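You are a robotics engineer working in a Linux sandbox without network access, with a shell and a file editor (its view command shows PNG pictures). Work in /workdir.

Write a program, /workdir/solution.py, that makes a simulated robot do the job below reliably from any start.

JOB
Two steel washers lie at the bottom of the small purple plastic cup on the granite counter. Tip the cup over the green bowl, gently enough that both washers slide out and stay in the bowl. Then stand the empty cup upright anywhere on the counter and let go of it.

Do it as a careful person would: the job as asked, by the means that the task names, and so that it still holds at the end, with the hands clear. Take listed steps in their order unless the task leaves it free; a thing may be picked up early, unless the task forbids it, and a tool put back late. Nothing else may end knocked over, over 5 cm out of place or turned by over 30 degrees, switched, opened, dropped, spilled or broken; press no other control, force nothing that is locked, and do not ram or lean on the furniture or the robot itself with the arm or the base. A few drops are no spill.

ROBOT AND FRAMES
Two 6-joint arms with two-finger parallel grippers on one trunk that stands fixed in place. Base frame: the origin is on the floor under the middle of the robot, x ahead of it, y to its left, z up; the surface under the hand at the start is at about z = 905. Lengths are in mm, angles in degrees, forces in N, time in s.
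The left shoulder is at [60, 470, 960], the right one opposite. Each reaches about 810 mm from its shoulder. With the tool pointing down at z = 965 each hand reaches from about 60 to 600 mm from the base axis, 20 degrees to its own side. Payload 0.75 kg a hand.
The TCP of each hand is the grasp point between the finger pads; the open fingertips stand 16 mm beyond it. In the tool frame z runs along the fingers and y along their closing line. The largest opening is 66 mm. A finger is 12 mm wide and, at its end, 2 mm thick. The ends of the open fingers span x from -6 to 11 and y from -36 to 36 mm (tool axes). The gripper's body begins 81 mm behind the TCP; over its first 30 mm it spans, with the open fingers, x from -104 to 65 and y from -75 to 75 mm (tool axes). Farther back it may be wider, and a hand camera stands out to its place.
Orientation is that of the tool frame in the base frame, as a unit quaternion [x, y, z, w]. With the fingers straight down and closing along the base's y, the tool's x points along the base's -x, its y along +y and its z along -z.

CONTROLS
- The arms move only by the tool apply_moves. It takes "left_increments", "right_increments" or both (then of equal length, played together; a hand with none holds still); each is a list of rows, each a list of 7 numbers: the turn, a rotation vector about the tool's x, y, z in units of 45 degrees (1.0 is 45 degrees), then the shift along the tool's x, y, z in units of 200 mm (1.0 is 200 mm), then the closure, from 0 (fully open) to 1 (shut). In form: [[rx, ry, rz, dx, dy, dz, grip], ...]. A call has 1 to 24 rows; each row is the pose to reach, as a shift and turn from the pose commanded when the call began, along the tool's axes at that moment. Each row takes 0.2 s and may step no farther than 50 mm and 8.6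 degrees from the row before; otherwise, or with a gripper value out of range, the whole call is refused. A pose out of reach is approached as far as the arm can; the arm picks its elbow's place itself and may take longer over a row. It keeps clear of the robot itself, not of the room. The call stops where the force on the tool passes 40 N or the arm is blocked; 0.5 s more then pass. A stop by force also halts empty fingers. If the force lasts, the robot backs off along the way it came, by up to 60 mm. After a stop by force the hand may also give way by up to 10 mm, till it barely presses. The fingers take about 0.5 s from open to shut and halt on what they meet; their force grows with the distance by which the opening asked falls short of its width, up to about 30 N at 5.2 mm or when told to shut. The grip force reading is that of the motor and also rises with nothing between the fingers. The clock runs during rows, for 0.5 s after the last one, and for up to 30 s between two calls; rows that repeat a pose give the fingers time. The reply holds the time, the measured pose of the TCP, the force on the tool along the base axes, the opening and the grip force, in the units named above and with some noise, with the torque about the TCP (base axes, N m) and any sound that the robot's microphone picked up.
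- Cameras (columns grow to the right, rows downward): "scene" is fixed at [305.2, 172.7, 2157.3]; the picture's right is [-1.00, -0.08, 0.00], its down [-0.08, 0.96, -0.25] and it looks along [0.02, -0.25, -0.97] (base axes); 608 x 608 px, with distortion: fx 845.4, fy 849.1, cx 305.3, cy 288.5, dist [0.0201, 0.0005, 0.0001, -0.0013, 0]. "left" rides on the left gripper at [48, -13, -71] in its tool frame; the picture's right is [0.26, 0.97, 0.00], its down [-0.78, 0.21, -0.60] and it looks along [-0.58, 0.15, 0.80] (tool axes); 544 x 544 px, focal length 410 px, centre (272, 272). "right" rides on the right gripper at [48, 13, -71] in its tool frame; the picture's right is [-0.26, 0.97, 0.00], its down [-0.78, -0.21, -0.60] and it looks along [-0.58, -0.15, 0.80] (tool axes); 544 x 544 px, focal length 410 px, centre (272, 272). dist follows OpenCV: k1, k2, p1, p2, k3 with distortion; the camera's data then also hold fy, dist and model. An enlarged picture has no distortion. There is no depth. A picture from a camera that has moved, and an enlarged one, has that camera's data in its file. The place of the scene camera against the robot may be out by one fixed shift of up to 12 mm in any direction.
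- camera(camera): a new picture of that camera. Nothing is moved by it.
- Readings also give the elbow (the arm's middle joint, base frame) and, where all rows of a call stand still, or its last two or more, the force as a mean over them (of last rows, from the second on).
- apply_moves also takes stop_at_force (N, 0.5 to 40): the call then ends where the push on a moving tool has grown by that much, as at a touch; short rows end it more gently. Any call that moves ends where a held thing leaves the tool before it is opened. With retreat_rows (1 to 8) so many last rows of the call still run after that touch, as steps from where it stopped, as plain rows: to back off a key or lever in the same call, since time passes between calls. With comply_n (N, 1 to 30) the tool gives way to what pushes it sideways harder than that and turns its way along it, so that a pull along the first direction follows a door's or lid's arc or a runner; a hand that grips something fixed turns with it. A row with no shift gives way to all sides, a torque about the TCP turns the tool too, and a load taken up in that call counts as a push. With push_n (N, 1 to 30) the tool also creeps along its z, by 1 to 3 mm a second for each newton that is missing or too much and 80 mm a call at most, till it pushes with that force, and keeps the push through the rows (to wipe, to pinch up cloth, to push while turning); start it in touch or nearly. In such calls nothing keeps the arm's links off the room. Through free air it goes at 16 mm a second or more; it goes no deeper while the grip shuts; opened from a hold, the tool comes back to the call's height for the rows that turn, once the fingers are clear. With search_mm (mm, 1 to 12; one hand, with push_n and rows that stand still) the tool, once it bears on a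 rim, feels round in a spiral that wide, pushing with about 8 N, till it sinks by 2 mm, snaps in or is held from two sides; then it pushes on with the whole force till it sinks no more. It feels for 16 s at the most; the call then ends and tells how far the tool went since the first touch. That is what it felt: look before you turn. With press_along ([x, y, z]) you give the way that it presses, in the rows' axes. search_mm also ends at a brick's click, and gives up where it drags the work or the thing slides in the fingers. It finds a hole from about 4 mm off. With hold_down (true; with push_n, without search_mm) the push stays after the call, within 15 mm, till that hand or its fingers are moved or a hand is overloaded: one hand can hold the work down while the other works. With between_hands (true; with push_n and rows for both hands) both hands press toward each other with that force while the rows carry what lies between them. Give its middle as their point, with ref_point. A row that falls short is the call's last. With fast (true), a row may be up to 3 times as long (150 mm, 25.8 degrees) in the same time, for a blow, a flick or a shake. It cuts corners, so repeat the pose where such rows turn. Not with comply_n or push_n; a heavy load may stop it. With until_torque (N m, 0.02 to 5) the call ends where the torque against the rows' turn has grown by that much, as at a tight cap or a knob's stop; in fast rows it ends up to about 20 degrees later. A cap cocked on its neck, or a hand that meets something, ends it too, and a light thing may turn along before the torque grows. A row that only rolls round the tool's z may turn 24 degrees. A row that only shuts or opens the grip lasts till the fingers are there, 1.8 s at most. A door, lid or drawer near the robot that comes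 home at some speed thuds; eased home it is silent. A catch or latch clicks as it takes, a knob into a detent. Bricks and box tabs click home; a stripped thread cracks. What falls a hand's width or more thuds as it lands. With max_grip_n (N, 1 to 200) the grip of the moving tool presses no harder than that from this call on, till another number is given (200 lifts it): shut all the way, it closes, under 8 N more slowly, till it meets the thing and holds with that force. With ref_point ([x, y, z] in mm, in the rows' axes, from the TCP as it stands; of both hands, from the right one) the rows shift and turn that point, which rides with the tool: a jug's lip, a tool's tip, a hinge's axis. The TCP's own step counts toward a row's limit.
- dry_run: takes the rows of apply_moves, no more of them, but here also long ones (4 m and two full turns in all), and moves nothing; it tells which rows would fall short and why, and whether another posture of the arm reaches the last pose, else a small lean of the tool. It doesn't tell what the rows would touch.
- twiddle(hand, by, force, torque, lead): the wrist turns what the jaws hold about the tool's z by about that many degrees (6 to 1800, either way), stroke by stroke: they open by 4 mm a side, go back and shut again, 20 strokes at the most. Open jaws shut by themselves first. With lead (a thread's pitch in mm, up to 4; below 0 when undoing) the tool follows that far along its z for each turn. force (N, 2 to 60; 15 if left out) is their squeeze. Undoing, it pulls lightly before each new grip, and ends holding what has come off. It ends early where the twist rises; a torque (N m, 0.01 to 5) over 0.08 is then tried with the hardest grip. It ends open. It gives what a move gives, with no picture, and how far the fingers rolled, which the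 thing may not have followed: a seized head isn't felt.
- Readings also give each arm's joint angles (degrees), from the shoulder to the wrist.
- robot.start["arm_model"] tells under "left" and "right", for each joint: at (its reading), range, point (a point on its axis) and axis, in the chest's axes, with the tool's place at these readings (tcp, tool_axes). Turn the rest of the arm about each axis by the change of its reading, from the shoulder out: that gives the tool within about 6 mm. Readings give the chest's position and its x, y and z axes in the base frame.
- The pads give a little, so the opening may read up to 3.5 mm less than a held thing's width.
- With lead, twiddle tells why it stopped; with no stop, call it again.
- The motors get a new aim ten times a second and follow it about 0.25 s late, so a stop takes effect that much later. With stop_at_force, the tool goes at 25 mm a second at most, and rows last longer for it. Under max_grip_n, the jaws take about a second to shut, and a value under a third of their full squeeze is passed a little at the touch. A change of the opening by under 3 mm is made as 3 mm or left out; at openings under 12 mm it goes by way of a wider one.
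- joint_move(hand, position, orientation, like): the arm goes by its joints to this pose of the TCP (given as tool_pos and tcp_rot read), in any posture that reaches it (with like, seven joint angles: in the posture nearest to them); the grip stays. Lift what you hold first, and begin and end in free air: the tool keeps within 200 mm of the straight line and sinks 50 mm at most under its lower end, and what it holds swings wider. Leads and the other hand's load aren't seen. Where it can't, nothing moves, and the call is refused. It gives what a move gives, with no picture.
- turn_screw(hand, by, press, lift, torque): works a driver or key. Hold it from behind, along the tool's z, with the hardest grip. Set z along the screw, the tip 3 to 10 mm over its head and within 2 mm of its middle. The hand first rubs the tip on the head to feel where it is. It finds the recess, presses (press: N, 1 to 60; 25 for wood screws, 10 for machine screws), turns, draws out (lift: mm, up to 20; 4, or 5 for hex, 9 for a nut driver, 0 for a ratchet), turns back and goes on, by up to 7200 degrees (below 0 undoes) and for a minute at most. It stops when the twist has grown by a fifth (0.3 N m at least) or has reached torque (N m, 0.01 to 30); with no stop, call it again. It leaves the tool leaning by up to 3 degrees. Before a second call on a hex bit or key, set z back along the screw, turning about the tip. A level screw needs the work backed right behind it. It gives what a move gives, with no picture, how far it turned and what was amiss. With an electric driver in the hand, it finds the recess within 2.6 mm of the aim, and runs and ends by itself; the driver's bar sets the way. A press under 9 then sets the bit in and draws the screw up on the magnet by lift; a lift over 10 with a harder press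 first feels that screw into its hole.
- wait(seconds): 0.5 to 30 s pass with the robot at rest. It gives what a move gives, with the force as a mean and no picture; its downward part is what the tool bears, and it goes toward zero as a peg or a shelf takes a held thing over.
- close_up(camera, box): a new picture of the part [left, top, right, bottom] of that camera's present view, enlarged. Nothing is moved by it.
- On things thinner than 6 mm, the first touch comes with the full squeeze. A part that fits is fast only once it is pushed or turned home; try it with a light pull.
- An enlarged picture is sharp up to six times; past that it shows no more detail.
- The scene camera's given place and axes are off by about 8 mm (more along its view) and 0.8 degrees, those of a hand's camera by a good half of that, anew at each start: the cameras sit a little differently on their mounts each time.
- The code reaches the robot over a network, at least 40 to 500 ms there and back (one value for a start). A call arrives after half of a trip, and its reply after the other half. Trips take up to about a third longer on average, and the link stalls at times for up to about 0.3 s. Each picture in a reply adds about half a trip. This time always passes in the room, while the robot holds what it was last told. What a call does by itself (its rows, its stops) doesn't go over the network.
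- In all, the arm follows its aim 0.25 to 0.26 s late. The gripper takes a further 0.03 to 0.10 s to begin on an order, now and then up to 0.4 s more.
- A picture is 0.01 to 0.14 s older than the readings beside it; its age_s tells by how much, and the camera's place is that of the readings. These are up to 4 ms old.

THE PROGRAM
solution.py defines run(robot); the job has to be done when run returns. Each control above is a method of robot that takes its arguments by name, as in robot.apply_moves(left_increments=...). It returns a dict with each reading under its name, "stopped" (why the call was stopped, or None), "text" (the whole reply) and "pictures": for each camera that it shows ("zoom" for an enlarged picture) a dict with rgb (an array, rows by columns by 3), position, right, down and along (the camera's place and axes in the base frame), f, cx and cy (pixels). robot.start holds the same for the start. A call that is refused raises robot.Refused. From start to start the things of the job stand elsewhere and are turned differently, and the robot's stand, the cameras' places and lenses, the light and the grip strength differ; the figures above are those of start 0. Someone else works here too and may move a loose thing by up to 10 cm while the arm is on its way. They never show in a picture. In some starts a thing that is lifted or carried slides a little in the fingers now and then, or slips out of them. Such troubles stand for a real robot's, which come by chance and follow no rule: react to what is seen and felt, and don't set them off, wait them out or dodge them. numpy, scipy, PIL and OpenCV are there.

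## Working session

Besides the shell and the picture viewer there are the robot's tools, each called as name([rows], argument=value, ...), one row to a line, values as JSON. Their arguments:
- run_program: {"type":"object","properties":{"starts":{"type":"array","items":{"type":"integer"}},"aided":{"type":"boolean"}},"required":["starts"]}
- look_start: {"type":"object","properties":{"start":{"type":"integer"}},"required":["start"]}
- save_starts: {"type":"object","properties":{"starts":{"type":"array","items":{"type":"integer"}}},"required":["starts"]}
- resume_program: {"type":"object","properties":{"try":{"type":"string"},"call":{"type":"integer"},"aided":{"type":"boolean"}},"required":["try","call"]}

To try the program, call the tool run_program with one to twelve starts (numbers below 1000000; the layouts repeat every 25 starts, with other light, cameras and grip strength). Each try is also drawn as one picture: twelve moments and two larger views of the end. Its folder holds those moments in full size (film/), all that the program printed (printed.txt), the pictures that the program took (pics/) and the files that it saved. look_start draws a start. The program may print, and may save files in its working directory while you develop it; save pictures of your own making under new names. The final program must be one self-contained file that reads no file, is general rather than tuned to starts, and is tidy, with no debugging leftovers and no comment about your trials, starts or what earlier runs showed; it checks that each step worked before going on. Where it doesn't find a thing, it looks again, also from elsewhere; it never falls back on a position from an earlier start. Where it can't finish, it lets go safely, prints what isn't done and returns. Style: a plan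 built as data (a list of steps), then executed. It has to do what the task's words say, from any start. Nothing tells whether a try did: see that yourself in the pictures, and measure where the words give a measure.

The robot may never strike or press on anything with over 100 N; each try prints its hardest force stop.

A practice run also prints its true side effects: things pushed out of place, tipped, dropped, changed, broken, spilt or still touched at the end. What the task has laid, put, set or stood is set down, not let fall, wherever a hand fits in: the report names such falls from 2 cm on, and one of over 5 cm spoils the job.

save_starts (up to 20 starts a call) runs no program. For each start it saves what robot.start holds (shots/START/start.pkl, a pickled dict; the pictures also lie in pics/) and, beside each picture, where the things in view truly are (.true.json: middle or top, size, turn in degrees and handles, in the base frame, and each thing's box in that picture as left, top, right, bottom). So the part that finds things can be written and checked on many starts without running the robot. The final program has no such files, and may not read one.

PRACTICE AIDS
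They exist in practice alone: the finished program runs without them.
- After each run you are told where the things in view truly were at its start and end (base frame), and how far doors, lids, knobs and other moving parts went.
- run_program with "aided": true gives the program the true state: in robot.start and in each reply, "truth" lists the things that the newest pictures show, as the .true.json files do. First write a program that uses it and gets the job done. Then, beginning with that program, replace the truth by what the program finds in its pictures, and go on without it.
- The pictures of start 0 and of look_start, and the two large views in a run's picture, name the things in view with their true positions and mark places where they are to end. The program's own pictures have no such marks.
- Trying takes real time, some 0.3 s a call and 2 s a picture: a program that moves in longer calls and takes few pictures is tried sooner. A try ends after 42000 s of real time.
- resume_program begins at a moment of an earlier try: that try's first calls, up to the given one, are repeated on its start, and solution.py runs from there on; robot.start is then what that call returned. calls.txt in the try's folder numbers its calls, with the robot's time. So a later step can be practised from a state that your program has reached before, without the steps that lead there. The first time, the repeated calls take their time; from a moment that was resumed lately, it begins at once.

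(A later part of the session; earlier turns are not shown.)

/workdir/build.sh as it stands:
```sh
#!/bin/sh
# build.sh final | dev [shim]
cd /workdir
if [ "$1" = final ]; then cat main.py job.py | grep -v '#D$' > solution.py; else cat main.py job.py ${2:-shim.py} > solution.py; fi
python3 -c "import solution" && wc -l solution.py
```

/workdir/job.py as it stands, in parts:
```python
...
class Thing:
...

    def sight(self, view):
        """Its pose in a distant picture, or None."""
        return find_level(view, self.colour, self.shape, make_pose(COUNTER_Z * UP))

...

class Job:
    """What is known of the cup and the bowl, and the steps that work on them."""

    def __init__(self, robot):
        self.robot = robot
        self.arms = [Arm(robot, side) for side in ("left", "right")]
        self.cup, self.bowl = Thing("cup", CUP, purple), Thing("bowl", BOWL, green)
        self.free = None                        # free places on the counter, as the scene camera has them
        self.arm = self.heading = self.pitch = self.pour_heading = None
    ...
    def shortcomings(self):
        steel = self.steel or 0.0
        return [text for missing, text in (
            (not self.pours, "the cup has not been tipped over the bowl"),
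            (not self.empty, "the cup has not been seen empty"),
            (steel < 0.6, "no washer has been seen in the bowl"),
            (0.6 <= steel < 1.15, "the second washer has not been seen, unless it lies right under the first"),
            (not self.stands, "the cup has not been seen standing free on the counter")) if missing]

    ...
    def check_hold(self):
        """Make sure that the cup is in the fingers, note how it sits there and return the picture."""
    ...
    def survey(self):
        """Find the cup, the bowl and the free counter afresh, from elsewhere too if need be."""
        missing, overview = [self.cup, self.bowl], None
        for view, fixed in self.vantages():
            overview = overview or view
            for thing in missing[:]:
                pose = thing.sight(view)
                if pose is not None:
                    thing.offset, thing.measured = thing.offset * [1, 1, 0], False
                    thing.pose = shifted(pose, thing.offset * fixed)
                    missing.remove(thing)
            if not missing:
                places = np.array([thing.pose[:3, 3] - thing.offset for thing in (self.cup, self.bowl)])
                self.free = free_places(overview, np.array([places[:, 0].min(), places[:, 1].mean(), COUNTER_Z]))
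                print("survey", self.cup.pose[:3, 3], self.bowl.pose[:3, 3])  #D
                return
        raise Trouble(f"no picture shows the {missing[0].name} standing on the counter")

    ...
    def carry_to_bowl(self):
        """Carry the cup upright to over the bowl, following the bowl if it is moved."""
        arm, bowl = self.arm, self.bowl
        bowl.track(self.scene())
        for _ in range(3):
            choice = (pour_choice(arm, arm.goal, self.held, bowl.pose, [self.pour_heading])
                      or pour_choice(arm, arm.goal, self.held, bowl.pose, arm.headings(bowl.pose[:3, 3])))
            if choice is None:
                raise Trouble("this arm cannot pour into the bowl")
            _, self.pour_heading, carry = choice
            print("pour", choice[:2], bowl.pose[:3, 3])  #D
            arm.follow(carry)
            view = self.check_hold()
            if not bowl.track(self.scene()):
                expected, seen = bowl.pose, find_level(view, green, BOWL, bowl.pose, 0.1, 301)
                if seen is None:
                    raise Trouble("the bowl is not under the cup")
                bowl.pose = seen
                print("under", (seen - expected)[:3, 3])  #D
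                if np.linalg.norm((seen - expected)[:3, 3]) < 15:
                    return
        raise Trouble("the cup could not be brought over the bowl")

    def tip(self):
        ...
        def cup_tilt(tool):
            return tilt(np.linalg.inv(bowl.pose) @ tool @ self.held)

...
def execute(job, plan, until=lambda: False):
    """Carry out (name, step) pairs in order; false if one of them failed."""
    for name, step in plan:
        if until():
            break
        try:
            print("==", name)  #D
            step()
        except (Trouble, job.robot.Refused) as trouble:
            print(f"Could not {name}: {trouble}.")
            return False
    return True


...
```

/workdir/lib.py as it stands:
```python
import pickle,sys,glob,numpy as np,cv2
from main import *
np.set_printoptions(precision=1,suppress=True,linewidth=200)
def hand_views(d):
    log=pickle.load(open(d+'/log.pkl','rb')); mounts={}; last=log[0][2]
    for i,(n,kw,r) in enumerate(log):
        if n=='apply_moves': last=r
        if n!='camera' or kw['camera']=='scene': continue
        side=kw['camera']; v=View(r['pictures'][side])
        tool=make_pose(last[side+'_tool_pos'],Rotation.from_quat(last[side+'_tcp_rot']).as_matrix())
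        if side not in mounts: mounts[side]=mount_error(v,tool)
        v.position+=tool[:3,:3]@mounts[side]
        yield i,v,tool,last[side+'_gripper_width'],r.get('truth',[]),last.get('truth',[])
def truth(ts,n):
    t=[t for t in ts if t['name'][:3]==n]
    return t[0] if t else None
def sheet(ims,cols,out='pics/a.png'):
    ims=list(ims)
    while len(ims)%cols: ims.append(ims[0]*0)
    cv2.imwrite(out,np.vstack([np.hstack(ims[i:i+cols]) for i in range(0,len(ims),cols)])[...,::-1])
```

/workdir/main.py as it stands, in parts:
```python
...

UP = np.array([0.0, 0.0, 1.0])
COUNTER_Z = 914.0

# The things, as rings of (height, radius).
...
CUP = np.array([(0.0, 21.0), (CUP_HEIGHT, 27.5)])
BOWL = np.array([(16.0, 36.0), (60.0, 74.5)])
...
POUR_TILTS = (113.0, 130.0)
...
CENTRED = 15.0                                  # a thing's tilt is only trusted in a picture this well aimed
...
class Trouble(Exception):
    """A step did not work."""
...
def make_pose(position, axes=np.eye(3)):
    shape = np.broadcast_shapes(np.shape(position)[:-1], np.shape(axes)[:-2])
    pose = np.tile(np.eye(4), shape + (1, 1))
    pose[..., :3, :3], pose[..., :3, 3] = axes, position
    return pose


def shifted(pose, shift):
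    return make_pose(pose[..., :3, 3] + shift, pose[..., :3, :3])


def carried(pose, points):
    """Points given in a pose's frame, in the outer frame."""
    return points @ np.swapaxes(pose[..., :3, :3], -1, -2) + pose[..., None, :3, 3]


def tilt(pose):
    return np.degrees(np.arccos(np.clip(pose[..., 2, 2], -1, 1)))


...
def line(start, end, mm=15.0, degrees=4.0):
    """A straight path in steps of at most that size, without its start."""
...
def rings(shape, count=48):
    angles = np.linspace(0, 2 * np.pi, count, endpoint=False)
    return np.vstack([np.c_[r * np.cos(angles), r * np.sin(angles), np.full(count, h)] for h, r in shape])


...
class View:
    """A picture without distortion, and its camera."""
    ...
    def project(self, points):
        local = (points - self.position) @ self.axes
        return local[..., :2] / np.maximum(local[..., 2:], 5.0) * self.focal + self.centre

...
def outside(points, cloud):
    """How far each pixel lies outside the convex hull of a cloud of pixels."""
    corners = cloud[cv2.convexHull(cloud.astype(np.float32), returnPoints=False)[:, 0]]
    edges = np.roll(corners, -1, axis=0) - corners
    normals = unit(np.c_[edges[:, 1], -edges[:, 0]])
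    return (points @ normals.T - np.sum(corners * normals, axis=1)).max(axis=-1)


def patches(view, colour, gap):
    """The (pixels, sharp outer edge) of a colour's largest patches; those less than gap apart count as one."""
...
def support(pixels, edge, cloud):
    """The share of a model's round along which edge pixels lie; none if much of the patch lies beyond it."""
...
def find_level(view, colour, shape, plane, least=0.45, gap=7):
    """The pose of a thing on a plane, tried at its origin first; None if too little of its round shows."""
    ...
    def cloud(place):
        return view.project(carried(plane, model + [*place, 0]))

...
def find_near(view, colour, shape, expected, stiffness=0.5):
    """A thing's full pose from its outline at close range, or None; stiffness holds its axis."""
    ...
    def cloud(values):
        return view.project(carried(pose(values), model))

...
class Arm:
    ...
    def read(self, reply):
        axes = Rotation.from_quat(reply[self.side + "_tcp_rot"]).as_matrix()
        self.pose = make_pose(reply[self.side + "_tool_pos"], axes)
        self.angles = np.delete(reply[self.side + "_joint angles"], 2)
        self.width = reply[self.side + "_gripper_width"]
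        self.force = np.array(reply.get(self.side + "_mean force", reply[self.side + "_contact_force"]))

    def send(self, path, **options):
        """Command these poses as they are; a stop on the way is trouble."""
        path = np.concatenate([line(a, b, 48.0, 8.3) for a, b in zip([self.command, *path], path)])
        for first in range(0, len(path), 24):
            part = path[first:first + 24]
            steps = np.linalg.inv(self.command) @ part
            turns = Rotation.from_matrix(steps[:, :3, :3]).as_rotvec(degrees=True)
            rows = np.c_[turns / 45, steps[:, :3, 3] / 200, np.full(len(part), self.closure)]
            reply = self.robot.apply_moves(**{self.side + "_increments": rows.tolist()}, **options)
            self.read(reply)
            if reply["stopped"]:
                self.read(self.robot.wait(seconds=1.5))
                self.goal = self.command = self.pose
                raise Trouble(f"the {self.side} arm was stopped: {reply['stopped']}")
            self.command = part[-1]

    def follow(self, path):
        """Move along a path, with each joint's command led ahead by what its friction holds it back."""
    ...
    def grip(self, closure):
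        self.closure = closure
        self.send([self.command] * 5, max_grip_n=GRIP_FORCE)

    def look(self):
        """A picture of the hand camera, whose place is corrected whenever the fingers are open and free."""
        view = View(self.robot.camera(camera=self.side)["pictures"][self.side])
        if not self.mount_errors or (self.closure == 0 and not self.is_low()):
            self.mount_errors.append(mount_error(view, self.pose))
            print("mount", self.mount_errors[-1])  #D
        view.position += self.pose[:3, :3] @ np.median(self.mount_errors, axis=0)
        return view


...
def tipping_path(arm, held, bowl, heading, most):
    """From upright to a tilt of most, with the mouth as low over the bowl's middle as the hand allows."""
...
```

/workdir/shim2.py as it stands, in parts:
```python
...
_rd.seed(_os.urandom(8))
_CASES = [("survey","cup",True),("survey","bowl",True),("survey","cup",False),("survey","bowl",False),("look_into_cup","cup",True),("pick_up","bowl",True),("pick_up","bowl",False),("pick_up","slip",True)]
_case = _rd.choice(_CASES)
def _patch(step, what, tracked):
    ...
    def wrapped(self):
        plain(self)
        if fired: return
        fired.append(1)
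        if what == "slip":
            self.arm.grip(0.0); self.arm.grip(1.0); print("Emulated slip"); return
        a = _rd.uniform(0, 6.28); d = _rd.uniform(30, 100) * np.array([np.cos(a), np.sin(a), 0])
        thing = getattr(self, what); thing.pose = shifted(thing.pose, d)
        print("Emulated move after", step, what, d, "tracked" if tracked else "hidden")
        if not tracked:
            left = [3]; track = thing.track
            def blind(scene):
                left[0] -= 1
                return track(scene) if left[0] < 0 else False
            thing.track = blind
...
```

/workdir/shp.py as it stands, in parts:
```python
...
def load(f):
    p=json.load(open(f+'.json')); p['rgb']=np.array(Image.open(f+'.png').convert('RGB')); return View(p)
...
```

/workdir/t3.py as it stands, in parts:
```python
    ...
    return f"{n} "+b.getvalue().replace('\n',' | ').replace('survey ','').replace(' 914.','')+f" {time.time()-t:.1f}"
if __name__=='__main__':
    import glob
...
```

```bash
cd /workdir; cat > sc1.py <<'E'
import pickle,glob,sys,numpy as np,cv2
import main
from main import *
from lib import sheet
from multiprocessing import Pool
plane=make_pose(914*UP)
def one(d):
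    log=pickle.load(open(d+'/log.pkl','rb')); out=[]; ref=None
    for i,(n,kw,r) in enumerate(log):
        if n=='camera' and kw['camera']=='scene':
            v=View(r['pictures']['scene']); p=find_level(v,green,BOWL,plane)
            if ref is None: ref=p
            if p is None or ref is None: out.append((d,i,-1,0,None)); continue
            e=np.linalg.norm((p-ref)[:3,3]); cloud=v.project(carried(p,rings(BOWL)))
            s=max(support(px,ed[outside(ed,ed)>-2],cloud) for px,ed in patches(v,green,7))
            im=None
            if e>6:
                im=v.rgb.copy()
                for q in cloud[48:]: cv2.circle(im,tuple(int(x) for x in q),0,(255,0,0))
                c=cloud.mean(0); im=cv2.resize(cv2.getRectSubPix(im,(200,200),(float(c[0]),float(c[1]))),(320,320)); cv2.putText(im,f'{d[5:]} {i} e{e:.0f} s{s:.2f}',(3,14),0,.45,(255,255,0))
            out.append((d,i,e,s,im))
    return out
if __name__=='__main__':
    R=sum(Pool(2).map(one,sorted(sum([glob.glob(g) for g in sys.argv[1:]],[]))),[])
    e=np.array([r[2] for r in R]); print(len(e),(e<0).mean(),np.percentile(e[e>=0],[50,90,99,100]))
    big=sorted([r for r in R if r[4] is not None],key=lambda r:-r[2])
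    print([(r[0][5:],r[1],round(r[2]),round(r[3],2)) for r in big])
    if big: sheet([r[4] for r in big[:15]],5)
E
OMP_NUM_THREADS=1 python3 sc1.py 'runs/00[789]*' 'runs/01[123]*'
```

```text
796 0.06155778894472362 [ 0.2  1.   5.8 12.9]
[('013_start134', 68, 13, 1.0), ('013_start134', 71, 13, 0.69), ('013_start134', 53, 13, 0.72), ('013_start134', 74, 13, 0.72), ('007_start6', 18, 7, 0.61), ('007_start6', 5, 6, 0.81), ('013_start137', 27, 6, 0.5), ('007_start18', 15, 6, 0.61)]
```

View /workdir/pics/a.png

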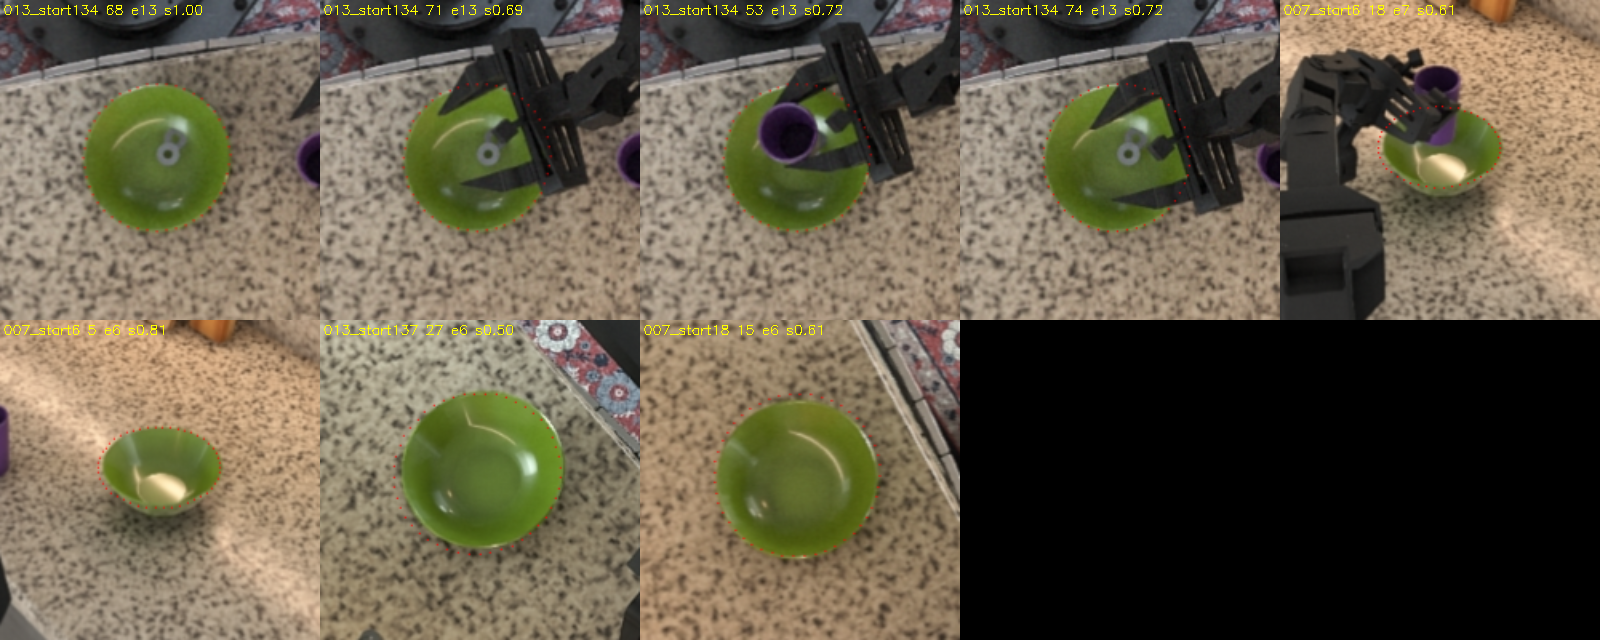

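```bash
cd /workdir; cat > sc2.py <<'E'
import pickle,glob,sys,numpy as np,cv2,re
from main import *
from lib import sheet,truth
from multiprocessing import Pool
plane=make_pose(914*UP)
def one(d):
    log=pickle.load(open(d+'/log.pkl','rb')); out=[]; ref=None; t=truth(log[0][2].get('truth',[]),'toy'); w=66
    for i,(n,kw,r) in enumerate(log):
        t=truth(r.get('truth',[]),'toy') or t
        if n=='apply_moves': w=min(r['left_gripper_width'],r['right_gripper_width'])
        if n=='camera' and kw['camera']=='scene' and w>60 and t:
            v=View(r['pictures']['scene']); p=find_level(v,purple,CUP,plane)
            if ref is None and p is not None: ref=p[:3,3]-t['centre']
            if p is None: out.append((d,i,-1,0,None)); continue
            e=np.linalg.norm(p[:3,3]-t['centre']-ref); cloud=v.project(carried(p,rings(CUP)))
            s=max(support(px,ed[outside(ed,ed)>-2],cloud) for px,ed in patches(v,purple,7))
            im=None
            if e>6:
                c=cloud.mean(0); im=cv2.resize(cv2.getRectSubPix(v.rgb,(100,100),(float(c[0]),float(c[1]))),(320,320))
                for q in (cloud-c)*3.2+160: cv2.circle(im,tuple(int(x) for x in q),1,(255,0,0))
                cv2.putText(im,f'{d[5:]} {i} e{e:.0f} s{s:.2f}',(3,14),0,.45,(255,255,0))
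            out.append((d,i,e,s,im))
    return out
if __name__=='__main__':
    R=sum(Pool(2).map(one,sorted(sum([glob.glob(g) for g in sys.argv[1:]],[]))),[])
    e=np.array([r[2] for r in R]); print(len(e),(e<0).mean(),np.percentile(e[e>=0],[50,90,99,100]))
    print('support',np.percentile([r[3] for r in R if r[2]>=0],[0,5,10,25,50]), 'at survey',np.sort([r[3] for r in R if r[1]==1])[:8])
    big=sorted([r for r in R if r[4] is not None],key=lambda r:-r[2])
    print([(r[0][5:],r[1],round(r[2]),round(r[3],2)) for r in big])
    if big: sheet([r[4] for r in big[:10]],5)
E
OMP_NUM_THREADS=1 python3 sc2.py 'runs/00[789]*' 'runs/01[13]*'
```

```text
446 0.08968609865470852 [ 0.3  1.9  4.9 25.2]
support [0.5 0.6 0.6 0.8 1. ] at survey [0.6 0.6 0.6 0.7 0.7 0.7 0.7 0.7]
[('013_start131', 81, 25, 0.56), ('011_start27', 3, 10, 0.58), ('009_start27', 3, 9, 0.58)]
```

View /workdir/pics/a.png

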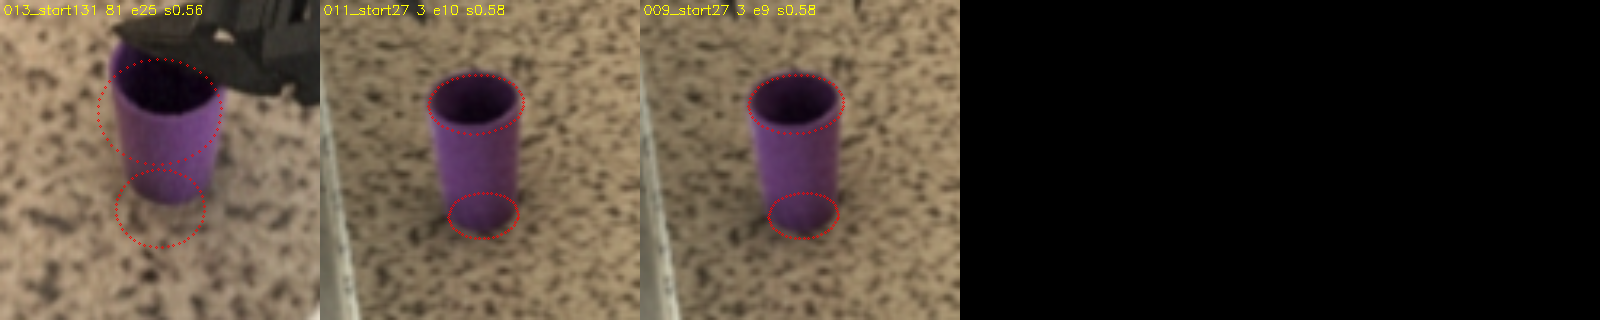

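```bash
cd /workdir; python3 - <<'E'
j=open('job.py').read()
old=j[j.index("    def sight(self, view):"):j.index("class Job:")]
new='''    def top(self, pose):
        return pose[:3, 3] + self.shape[-1, 0] * pose[:3, 2]

    def sight(self, view, guess=(0.0, 0.0)):
        """Its pose in a distant picture, or None."""
        return find_level(view, self.colour, self.shape, make_pose([*guess, COUNTER_Z]))

    def track(self, scene):
        """Whether the scene camera shows that it has been moved; its pose then follows."""
        place = self.pose[:3, 3] - self.offset
        pose = self.sight(scene, place[:2])
        if pose is None or np.linalg.norm((pose[:3, 3] - place) * LEVEL) < 20:
            return False
        self.pose = shifted(self.pose, (pose[:3, 3] - place) * LEVEL)
        return True

    def measure(self, view, within):
        """Take its pose from a hand camera's picture, and return the change of its place."""
        pose = find_near(view, self.colour, self.shape, self.pose)
        if pose is None:
            raise Trouble(f"the hand camera does not show the {self.name}")
        off_centre = self.top(pose) - self.top(self.pose)
        print(self.name, self.top(pose), pose[:3, 2] * 57.3, off_centre)  #D
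        if np.linalg.norm(off_centre) > CENTRED:
            pose = shifted(self.pose, off_centre)
        if np.linalg.norm(off_centre) > within or tilt(pose) > 18:
            raise Trouble(f"the {self.name} does not stand where it did")
        change, self.pose = (pose - self.pose)[:3, 3], pose
        return change


'''
j=j.replace(old,new)
j=j.replace("thing.offset * [1, 1, 0]","thing.offset * LEVEL")
old=j[j.index("                expected, seen = bowl.pose"):j.index('        raise Trouble("the cup could not be brought')]
new='''                seen = find_level(view, green, BOWL, bowl.pose, 0.1, 301)
                if seen is None:
                    raise Trouble("the bowl is not under the cup")
                shift = (seen - bowl.pose)[:3, 3] * LEVEL
                bowl.pose = shifted(bowl.pose, shift)
                print("under", shift)  #D
                if np.linalg.norm(shift) < CENTRED:
                    return
'''
j=j.replace(old,new)
j=j.replace('''        arm, bowl = self.arm, self.bowl

        def tipping():
            paths = [tipping_path(arm, self.held, bowl.pose, self.pour_heading, most) for most in POUR_TILTS]
''','''        arm, bowl = self.arm, self.bowl
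        base = shifted(bowl.pose, max(0.0, (self.cup.pose - bowl.pose)[2, 3]) * UP)   # the higher of the two feet

        def tipping():
            paths = [tipping_path(arm, self.held, base, self.pour_heading, most) for most in POUR_TILTS]
''')
j=j.replace("tilt(np.linalg.inv(bowl.pose) @ tool @ self.held)","tilt(np.linalg.inv(base) @ tool @ self.held)")
j=j.replace('"the second washer has not been seen, unless it lies right under the first"','"only one washer shows in the bowl; the other may be under it or on edge"')
j=j.replace("except (Trouble, job.robot.Refused) as trouble:","except (Trouble, ValueError, job.robot.Refused) as trouble:")
open('job.py','w').write(j)
s=open('main.py').read()
s=s.replace("UP = np.array([0.0, 0.0, 1.0])\n","UP = np.array([0.0, 0.0, 1.0])\nLEVEL = np.array([1.0, 1.0, 0.0])\n")
open('main.py','w').write(s)
t=open('shim2.py').read()
t=t[:t.index("_CASES =")]+'''_CASES = [("pick_up","bowl",False),("look_into_cup","bowl",True),("pick_up","drop",True),("carry_to_bowl","drop",True),("tip","drop",True),("pick_up","bowl",True)]
'''+t[t.index("_case = "):]
t=t.replace('''        if what == "slip":
            self.arm.grip(0.0); self.arm.grip(1.0); print("Emulated slip"); return
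''','''        if what == "drop":
            if step == "pick_up": self.arm.follow(line(self.arm.goal, shifted(self.arm.goal, 25 * UP), 8.0))
            self.arm.grip(0.0); self.arm.grip(1.0); print("Emulated slip after", step); self.check_hold(); return
''')
open('shim2.py','w').write(t)
E
./build.sh dev shim2.py; python3 - <<'E'
import pickle,sys
sys.path.insert(0,'/workdir')
from main import *
log=pickle.load(open('/workdir/runs/013_start131/log.pkl','rb'))
v=View(log[81][2]['pictures']['scene'])
print(find_level(v,purple,CUP,make_pose([0,0,914.]))[:3,3],find_level(v,purple,CUP,make_pose([369,92,914.]))[:3,3])
E
```

```text
1023 solution.py
[363.18047033 114.31584125 914.        ] [375.72317716  91.24523833 914.        ]
```

run_program(starts=[134,142,143,144,145,146,147,148,149,150], aided=true)

```text
start 134: the program ran to its end; ended at 108 s after 54 calls; force stops 0; side effects: toy cup was dropped, not set down; picture: runs/014_start134/film.png
truly, at the start (base frame, mm): toy cup middle [500.0, 248.0, 957.0], turned -90.0 degrees; cereal bowl middle [459.0, 76.0, 944.0], turned -13.0 degrees; washer middle [500.0, 248.0, 921.0], turned -90.0 degrees; granite counter top [580.0, 200.0, 914.0], turned -90.0 degrees; sink tip-out front middle [401.0, -683.0, 790.0], turned to -0.0 degrees (shut 0.0, open 38.0)
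truly, at the end (base frame, mm): toy cup middle [452.0, 86.0, 975.0], turned -71.0 degrees; cereal bowl middle [459.0, 76.0, 944.0], turned -13.0 degrees; washer middle [469.0, 68.0, 933.0], turned -47.0 degrees; washer middle [460.0, 82.0, 931.0], turned -54.0 degrees; granite counter top [580.0, 200.0, 914.0], turned -90.0 degrees; sink tip-out front middle [401.0, -683.0, 790.0], turned to -0.0 degrees (shut 0.0, open 38.0)
truly, parts that move: sink tip-out front turns from 0 (shut) to 38 (open) degrees: -0 at the start, -0 to -0 on the way, -0 at the end
Emulated slip after tip
Could not tip the cup: the cup is not in the fingers.
Could not choose a grip: no arm can bring the cup to the bowl.
Could not choose a grip: no arm can bring the cup to the bowl.
Could not choose a grip: no arm can bring the cup to the bowl.
Not done: the cup has not been seen empty; no washer has been seen in the bowl; the cup has not been seen standing free on the counter.

start 142: the program ran to its end; ended at 151 s after 79 calls; force stops 0; side effects: none; picture: runs/014_start142/film.png
truly, at the start (base frame, mm): toy cup middle [500.0, -52.0, 957.0], turned -90.0 degrees; cereal bowl middle [423.0, -176.0, 944.0], turned -96.0 degrees; granite counter top [580.0, -50.0, 914.0], turned -90.0 degrees; dishwasher start button middle [376.0, -375.0, 835.0], slid to -0.0 (shut 0.0, open 3.0)
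truly, at the end (base frame, mm): toy cup middle [500.0, -52.0, 957.0], turned -90.0 degrees; cereal bowl middle [423.0, -176.0, 944.0], turned -96.0 degrees; washer middle [394.0, -186.0, 932.0], turned -23.0 degrees; washer middle [402.0, -165.0, 931.0], turned 105.0 degrees; granite counter top [580.0, -50.0, 914.0], turned -90.0 degrees; dishwasher start button middle [376.0, -375.0, 835.0], slid to -0.0 (shut 0.0, open 3.0)
truly, parts that move: dishwasher start button slides from 0 (shut) to 3 (open) mm: -0 at the start, -0 to -0 on the way, -0 at the end; narrow cabinet drawer slides from 0 (shut) to 400 (open) mm: 0 at the start, 0 to 0 on the way, 0 at the end
Emulated move after look_into_cup bowl [-25.   18.6   0. ] tracked
Could not close in on the cup: the bowl has been moved.
Done: both washers are in the bowl and the empty cup stands on the counter.

start 143: the program ran to its end; ended at 114 s after 75 calls; force stops 0; side effects: none; picture: runs/014_start143/film.png
truly, at the start (base frame, mm): toy cup middle [450.0, 185.0, 957.0], turned -90.0 degrees; cereal bowl middle [435.0, -50.0, 944.0], turned 172.0 degrees; washer middle [450.0, 185.0, 921.0], turned -90.0 degrees; granite counter top [530.0, -50.0, 914.0], turned -90.0 degrees
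truly, at the end (base frame, mm): toy cup middle [451.0, 186.0, 957.0], turned -92.0 degrees; cereal bowl middle [435.0, -50.0, 944.0], turned 172.0 degrees; washer middle [439.0, -50.0, 933.0], turned -179.0 degrees; washer middle [429.0, -41.0, 931.0], turned -148.0 degrees; granite counter top [530.0, -50.0, 914.0], turned -90.0 degrees
truly, parts that move: narrow cabinet drawer slides from 0 (shut) to 400 (open) mm: 0 at the start, 0 to 0 on the way, 0 at the end
Emulated move after look_into_cup bowl [ 2.4 99.4  0. ] tracked
Could not close in on the cup: the way to the cup is not free.
Done: both washers are in the bowl and the empty cup stands on the counter.

start 144: the program ran to its end; ended at 78 s after 40 calls; force stops 0; side effects: none; picture: runs/014_start144/film.png
truly, at the start (base frame, mm): toy cup middle [543.0, 140.0, 957.0], turned -90.0 degrees; cereal bowl middle [456.0, -27.0, 944.0], turned -86.0 degrees; washer middle [543.0, 140.0, 921.0], turned -90.0 degrees; granite counter top [530.0, 0.0, 914.0], turned -90.0 degrees
truly, at the end (base frame, mm): toy cup middle [447.0, -23.0, 973.0], turned -119.0 degrees; cereal bowl middle [456.0, -27.0, 944.0], turned -86.0 degrees; washer middle [447.0, -22.0, 935.0], turned -119.0 degrees; washer middle [447.0, -22.0, 937.0], turned -119.0 degrees; granite counter top [530.0, 0.0, 914.0], turned -90.0 degrees
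truly, parts that move: narrow cabinet drawer slides from 0 (shut) to 400 (open) mm: 0 at the start, 0 to 0 on the way, 0 at the end
Emulated slip after carry_to_bowl
Could not carry the cup to the bowl: the cup is not in the fingers.
Could not choose a grip: no arm can bring the cup to the bowl.
Could not choose a grip: no arm can bring the cup to the bowl.
Could not choose a grip: no arm can bring the cup to the bowl.
Not done: the cup has not been tipped over the bowl; the cup has not been seen empty; no washer has been seen in the bowl; the cup has not been seen standing free on the counter.

start 145: the program ran to its end; ended at 133 s after 98 calls; force stops 0; side effects: none; picture: runs/014_start145/film.png
truly, at the start (base frame, mm): toy cup middle [450.0, -24.0, 957.0], turned -90.0 degrees; cereal bowl middle [533.0, -272.0, 944.0], turned 65.0 degrees; washer middle [450.0, -24.0, 921.0], turned -90.0 degrees; granite counter top [530.0, -100.0, 914.0], turned -90.0 degrees; toaster cancel button middle [566.0, 699.0, 961.0], slid to -0.0 (shut 0.0, open 3.0)
truly, at the end (base frame, mm): toy cup middle [452.0, -25.0, 957.0], turned -94.0 degrees; cereal bowl middle [533.0, -272.0, 944.0], turned 65.0 degrees; washer middle [506.0, -263.0, 931.0], turned -40.0 degrees; washer middle [541.0, -276.0, 931.0], turned -171.0 degrees; granite counter top [530.0, -100.0, 914.0], turned -90.0 degrees; toaster cancel button middle [566.0, 699.0, 961.0], slid to -0.0 (shut 0.0, open 3.0)
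truly, parts that move: toaster cancel button slides from 0 (shut) to 3 (open) mm: -0 at the start, -0 to -0 on the way, -0 at the end; narrow cabinet drawer slides from 0 (shut) to 400 (open) mm: 0 at the start, 0 to 0 on the way, 0 at the end; garbage disposal switch turns from -24 (shut) to 24 (open) degrees: -24 at the start, -24 to -24 on the way, -24 at the end
Emulated slip after pick_up
Could not pick up the cup: the cup is not in the fingers.
Done: both washers are in the bowl and the empty cup stands on the counter.

start 146: the program ran to its end; ended at 87 s after 62 calls; force stops 0; side effects: none; picture: runs/014_start146/film.png
truly, at the start (base frame, mm): toy cup middle [523.0, 90.0, 957.0], turned -90.0 degrees; cereal bowl middle [415.0, -71.0, 944.0], turned 19.0 degrees; washer middle [523.0, 90.0, 921.0], turned -90.0 degrees; granite counter top [480.0, -50.0, 914.0], turned -90.0 degrees; toaster cancel button middle [516.0, 749.0, 961.0], slid to -0.0 (shut 0.0, open 3.0)
truly, at the end (base frame, mm): toy cup middle [525.0, 89.0, 957.0], turned -89.0 degrees; cereal bowl middle [398.0, -90.0, 944.0], turned 18.0 degrees; washer middle [403.0, -67.0, 931.0], turned -85.0 degrees; washer middle [407.0, -98.0, 931.0], turned -80.0 degrees; granite counter top [480.0, -50.0, 914.0], turned -90.0 degrees
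truly, parts that move: toaster cancel button slides from 0 (shut) to 3 (open) mm: -0 at the start, -0 to -0 on the way, -0 at the end
Emulated move after pick_up bowl [  7.6 -65.5   0. ] hidden
Done: both washers are in the bowl and the empty cup stands on the counter.

start 147: the program ran to its end; ended at 167 s after 91 calls; force stops 0; side effects: none; picture: runs/014_start147/film.png
truly, at the start (base frame, mm): toy cup middle [395.0, 140.0, 957.0], turned -90.0 degrees; cereal bowl middle [432.0, -29.0, 944.0], turned -103.0 degrees; washer middle [395.0, 140.0, 921.0], turned -90.0 degrees; granite counter top [530.0, 0.0, 914.0], turned -90.0 degrees
truly, at the end (base frame, mm): toy cup middle [399.0, 143.0, 957.0], turned -81.0 degrees; cereal bowl middle [432.0, -29.0, 944.0], turned -103.0 degrees; washer middle [427.0, -30.0, 933.0], turned 9.0 degrees; washer middle [434.0, -27.0, 931.0], turned 53.0 degrees; granite counter top [530.0, 0.0, 914.0], turned -90.0 degrees
truly, parts that move: narrow cabinet drawer slides from 0 (shut) to 400 (open) mm: 0 at the start, 0 to 0 on the way, 0 at the end
Emulated slip after pick_up
Could not pick up the cup: the cup is not in the fingers.
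Done: both washers are in the bowl and the empty cup stands on the counter.

start 148: the program ran to its end; ended at 214 s after 119 calls; force stops 0; side effects: toy cup tipped; toy cup was dropped, not set down; picture: runs/014_start148/film.png
truly, at the start (base frame, mm): toy cup middle [450.0, -71.0, 957.0], turned -90.0 degrees; cereal bowl middle [540.0, -261.0, 944.0], turned -162.0 degrees; washer middle [450.0, -71.0, 921.0], turned -90.0 degrees; granite counter top [530.0, -100.0, 914.0], turned -90.0 degrees; toaster cancel button middle [566.0, 699.0, 961.0], slid to -0.0 (shut 0.0, open 3.0)
truly, at the end (base frame, mm): toy cup middle [546.0, -296.0, 975.0], turned -109.0 degrees; cereal bowl middle [540.0, -261.0, 944.0], turned -162.0 degrees; washer middle [517.0, -273.0, 931.0], turned -16.0 degrees; washer middle [517.0, -246.0, 931.0], turned -30.0 degrees; granite counter top [530.0, -100.0, 914.0], turned -90.0 degrees
truly, parts that move: toaster cancel button slides from 0 (shut) to 3 (open) mm: -0 at the start, -0 to -0 on the way, -0 at the end; narrow cabinet drawer slides from 0 (shut) to 400 (open) mm: 0 at the start, 0 to 0 on the way, 0 at the end
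Emulated slip after tip
Could not tip the cup: the cup is not in the fingers.
Could not find the cup and the bowl: no picture shows the cup standing on the counter.
Could not look into the bowl: something has been moved.
Could not look into the bowl: something has been moved.
Could not find the cup and the bowl: no picture shows the cup standing on the counter.
Could not look into the bowl: the hand camera does not show the bowl.
Could not look into the bowl: the hand camera does not show the bowl.
Not done: the cup has not been seen empty; no washer has been seen in the bowl; the cup has not been seen standing free on the counter.

start 149: the program ran to its end; ended at 125 s after 80 calls; force stops 0; side effects: none; picture: runs/014_start149/film.png
truly, at the start (base frame, mm): toy cup middle [400.0, 73.0, 957.0], turned -90.0 degrees; cereal bowl middle [524.0, -110.0, 944.0], turned -40.0 degrees; washer middle [400.0, 73.0, 921.0], turned -90.0 degrees; granite counter top [480.0, -200.0, 914.0], turned -90.0 degrees; toaster cancel button middle [516.0, 599.0, 961.0], slid to -0.0 (shut 0.0, open 3.0); toaster dial middle [510.0, 669.0, 961.0], turned to 120.0 degrees (shut 0.0, open 240.0); toaster lever middle [605.0, 635.0, 1023.0], slid to -0.0 (shut 0.0, open 60.0); toaster middle [645.0, 635.0, 1001.0], turned -90.0 degrees
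truly, at the end (base frame, mm): toy cup middle [399.0, 72.0, 957.0], turned -89.0 degrees; cereal bowl middle [524.0, -110.0, 944.0], turned -40.0 degrees; washer middle [505.0, -127.0, 931.0], turned -169.0 degrees; washer middle [519.0, -119.0, 932.0], turned 150.0 degrees; granite counter top [480.0, -200.0, 914.0], turned -90.0 degrees; toaster cancel button middle [516.0, 599.0, 961.0], slid to -0.0 (shut 0.0, open 3.0); toaster dial middle [510.0, 669.0, 961.0], turned to 120.0 degrees (shut 0.0, open 240.0); toaster lever middle [605.0, 635.0, 1023.0], slid to -0.0 (shut 0.0, open 60.0); toaster middle [645.0, 635.0, 1001.0], turned -90.0 degrees
truly, parts that move: toaster cancel button slides from 0 (shut) to 3 (open) mm: -0 at the start, -0 to -0 on the way, -0 at the end; toaster dial turns from 0 (shut) to 240 (open) degrees: 120 at the start, 120 to 120 on the way, 120 at the end; toaster lever slides from 0 (shut) to 60 (open) mm: -0 at the start, -0 to -0 on the way, -0 at the end
Emulated move after look_into_cup bowl [ 51.1 -43.6   0. ] tracked
Could not close in on the cup: the bowl has been moved.
Done: both washers are in the bowl and the empty cup stands on the counter.

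start 150: the program ran to its end; ended at 93 s after 72 calls; force stops 0; side effects: none; picture: runs/014_start150/film.png
truly, at the start (base frame, mm): toy cup middle [354.0, 140.0, 957.0], turned -90.0 degrees; cereal bowl middle [432.0, -173.0, 944.0], turned 159.0 degrees; washer middle [354.0, 140.0, 921.0], turned -90.0 degrees; granite counter top [480.0, 0.0, 914.0], turned -90.0 degrees
truly, at the end (base frame, mm): toy cup middle [354.0, 141.0, 957.0], turned -91.0 degrees; cereal bowl middle [432.0, -173.0, 944.0], turned 159.0 degrees; washer middle [460.0, -170.0, 931.0], turned 154.0 degrees; washer middle [428.0, -183.0, 931.0], turned 137.0 degrees; granite counter top [480.0, 0.0, 914.0], turned -90.0 degrees
Emulated move after pick_up bowl [-46.9  75.5   0. ] tracked
Done: both washers are in the bowl and the empty cup stands on the counter.
```

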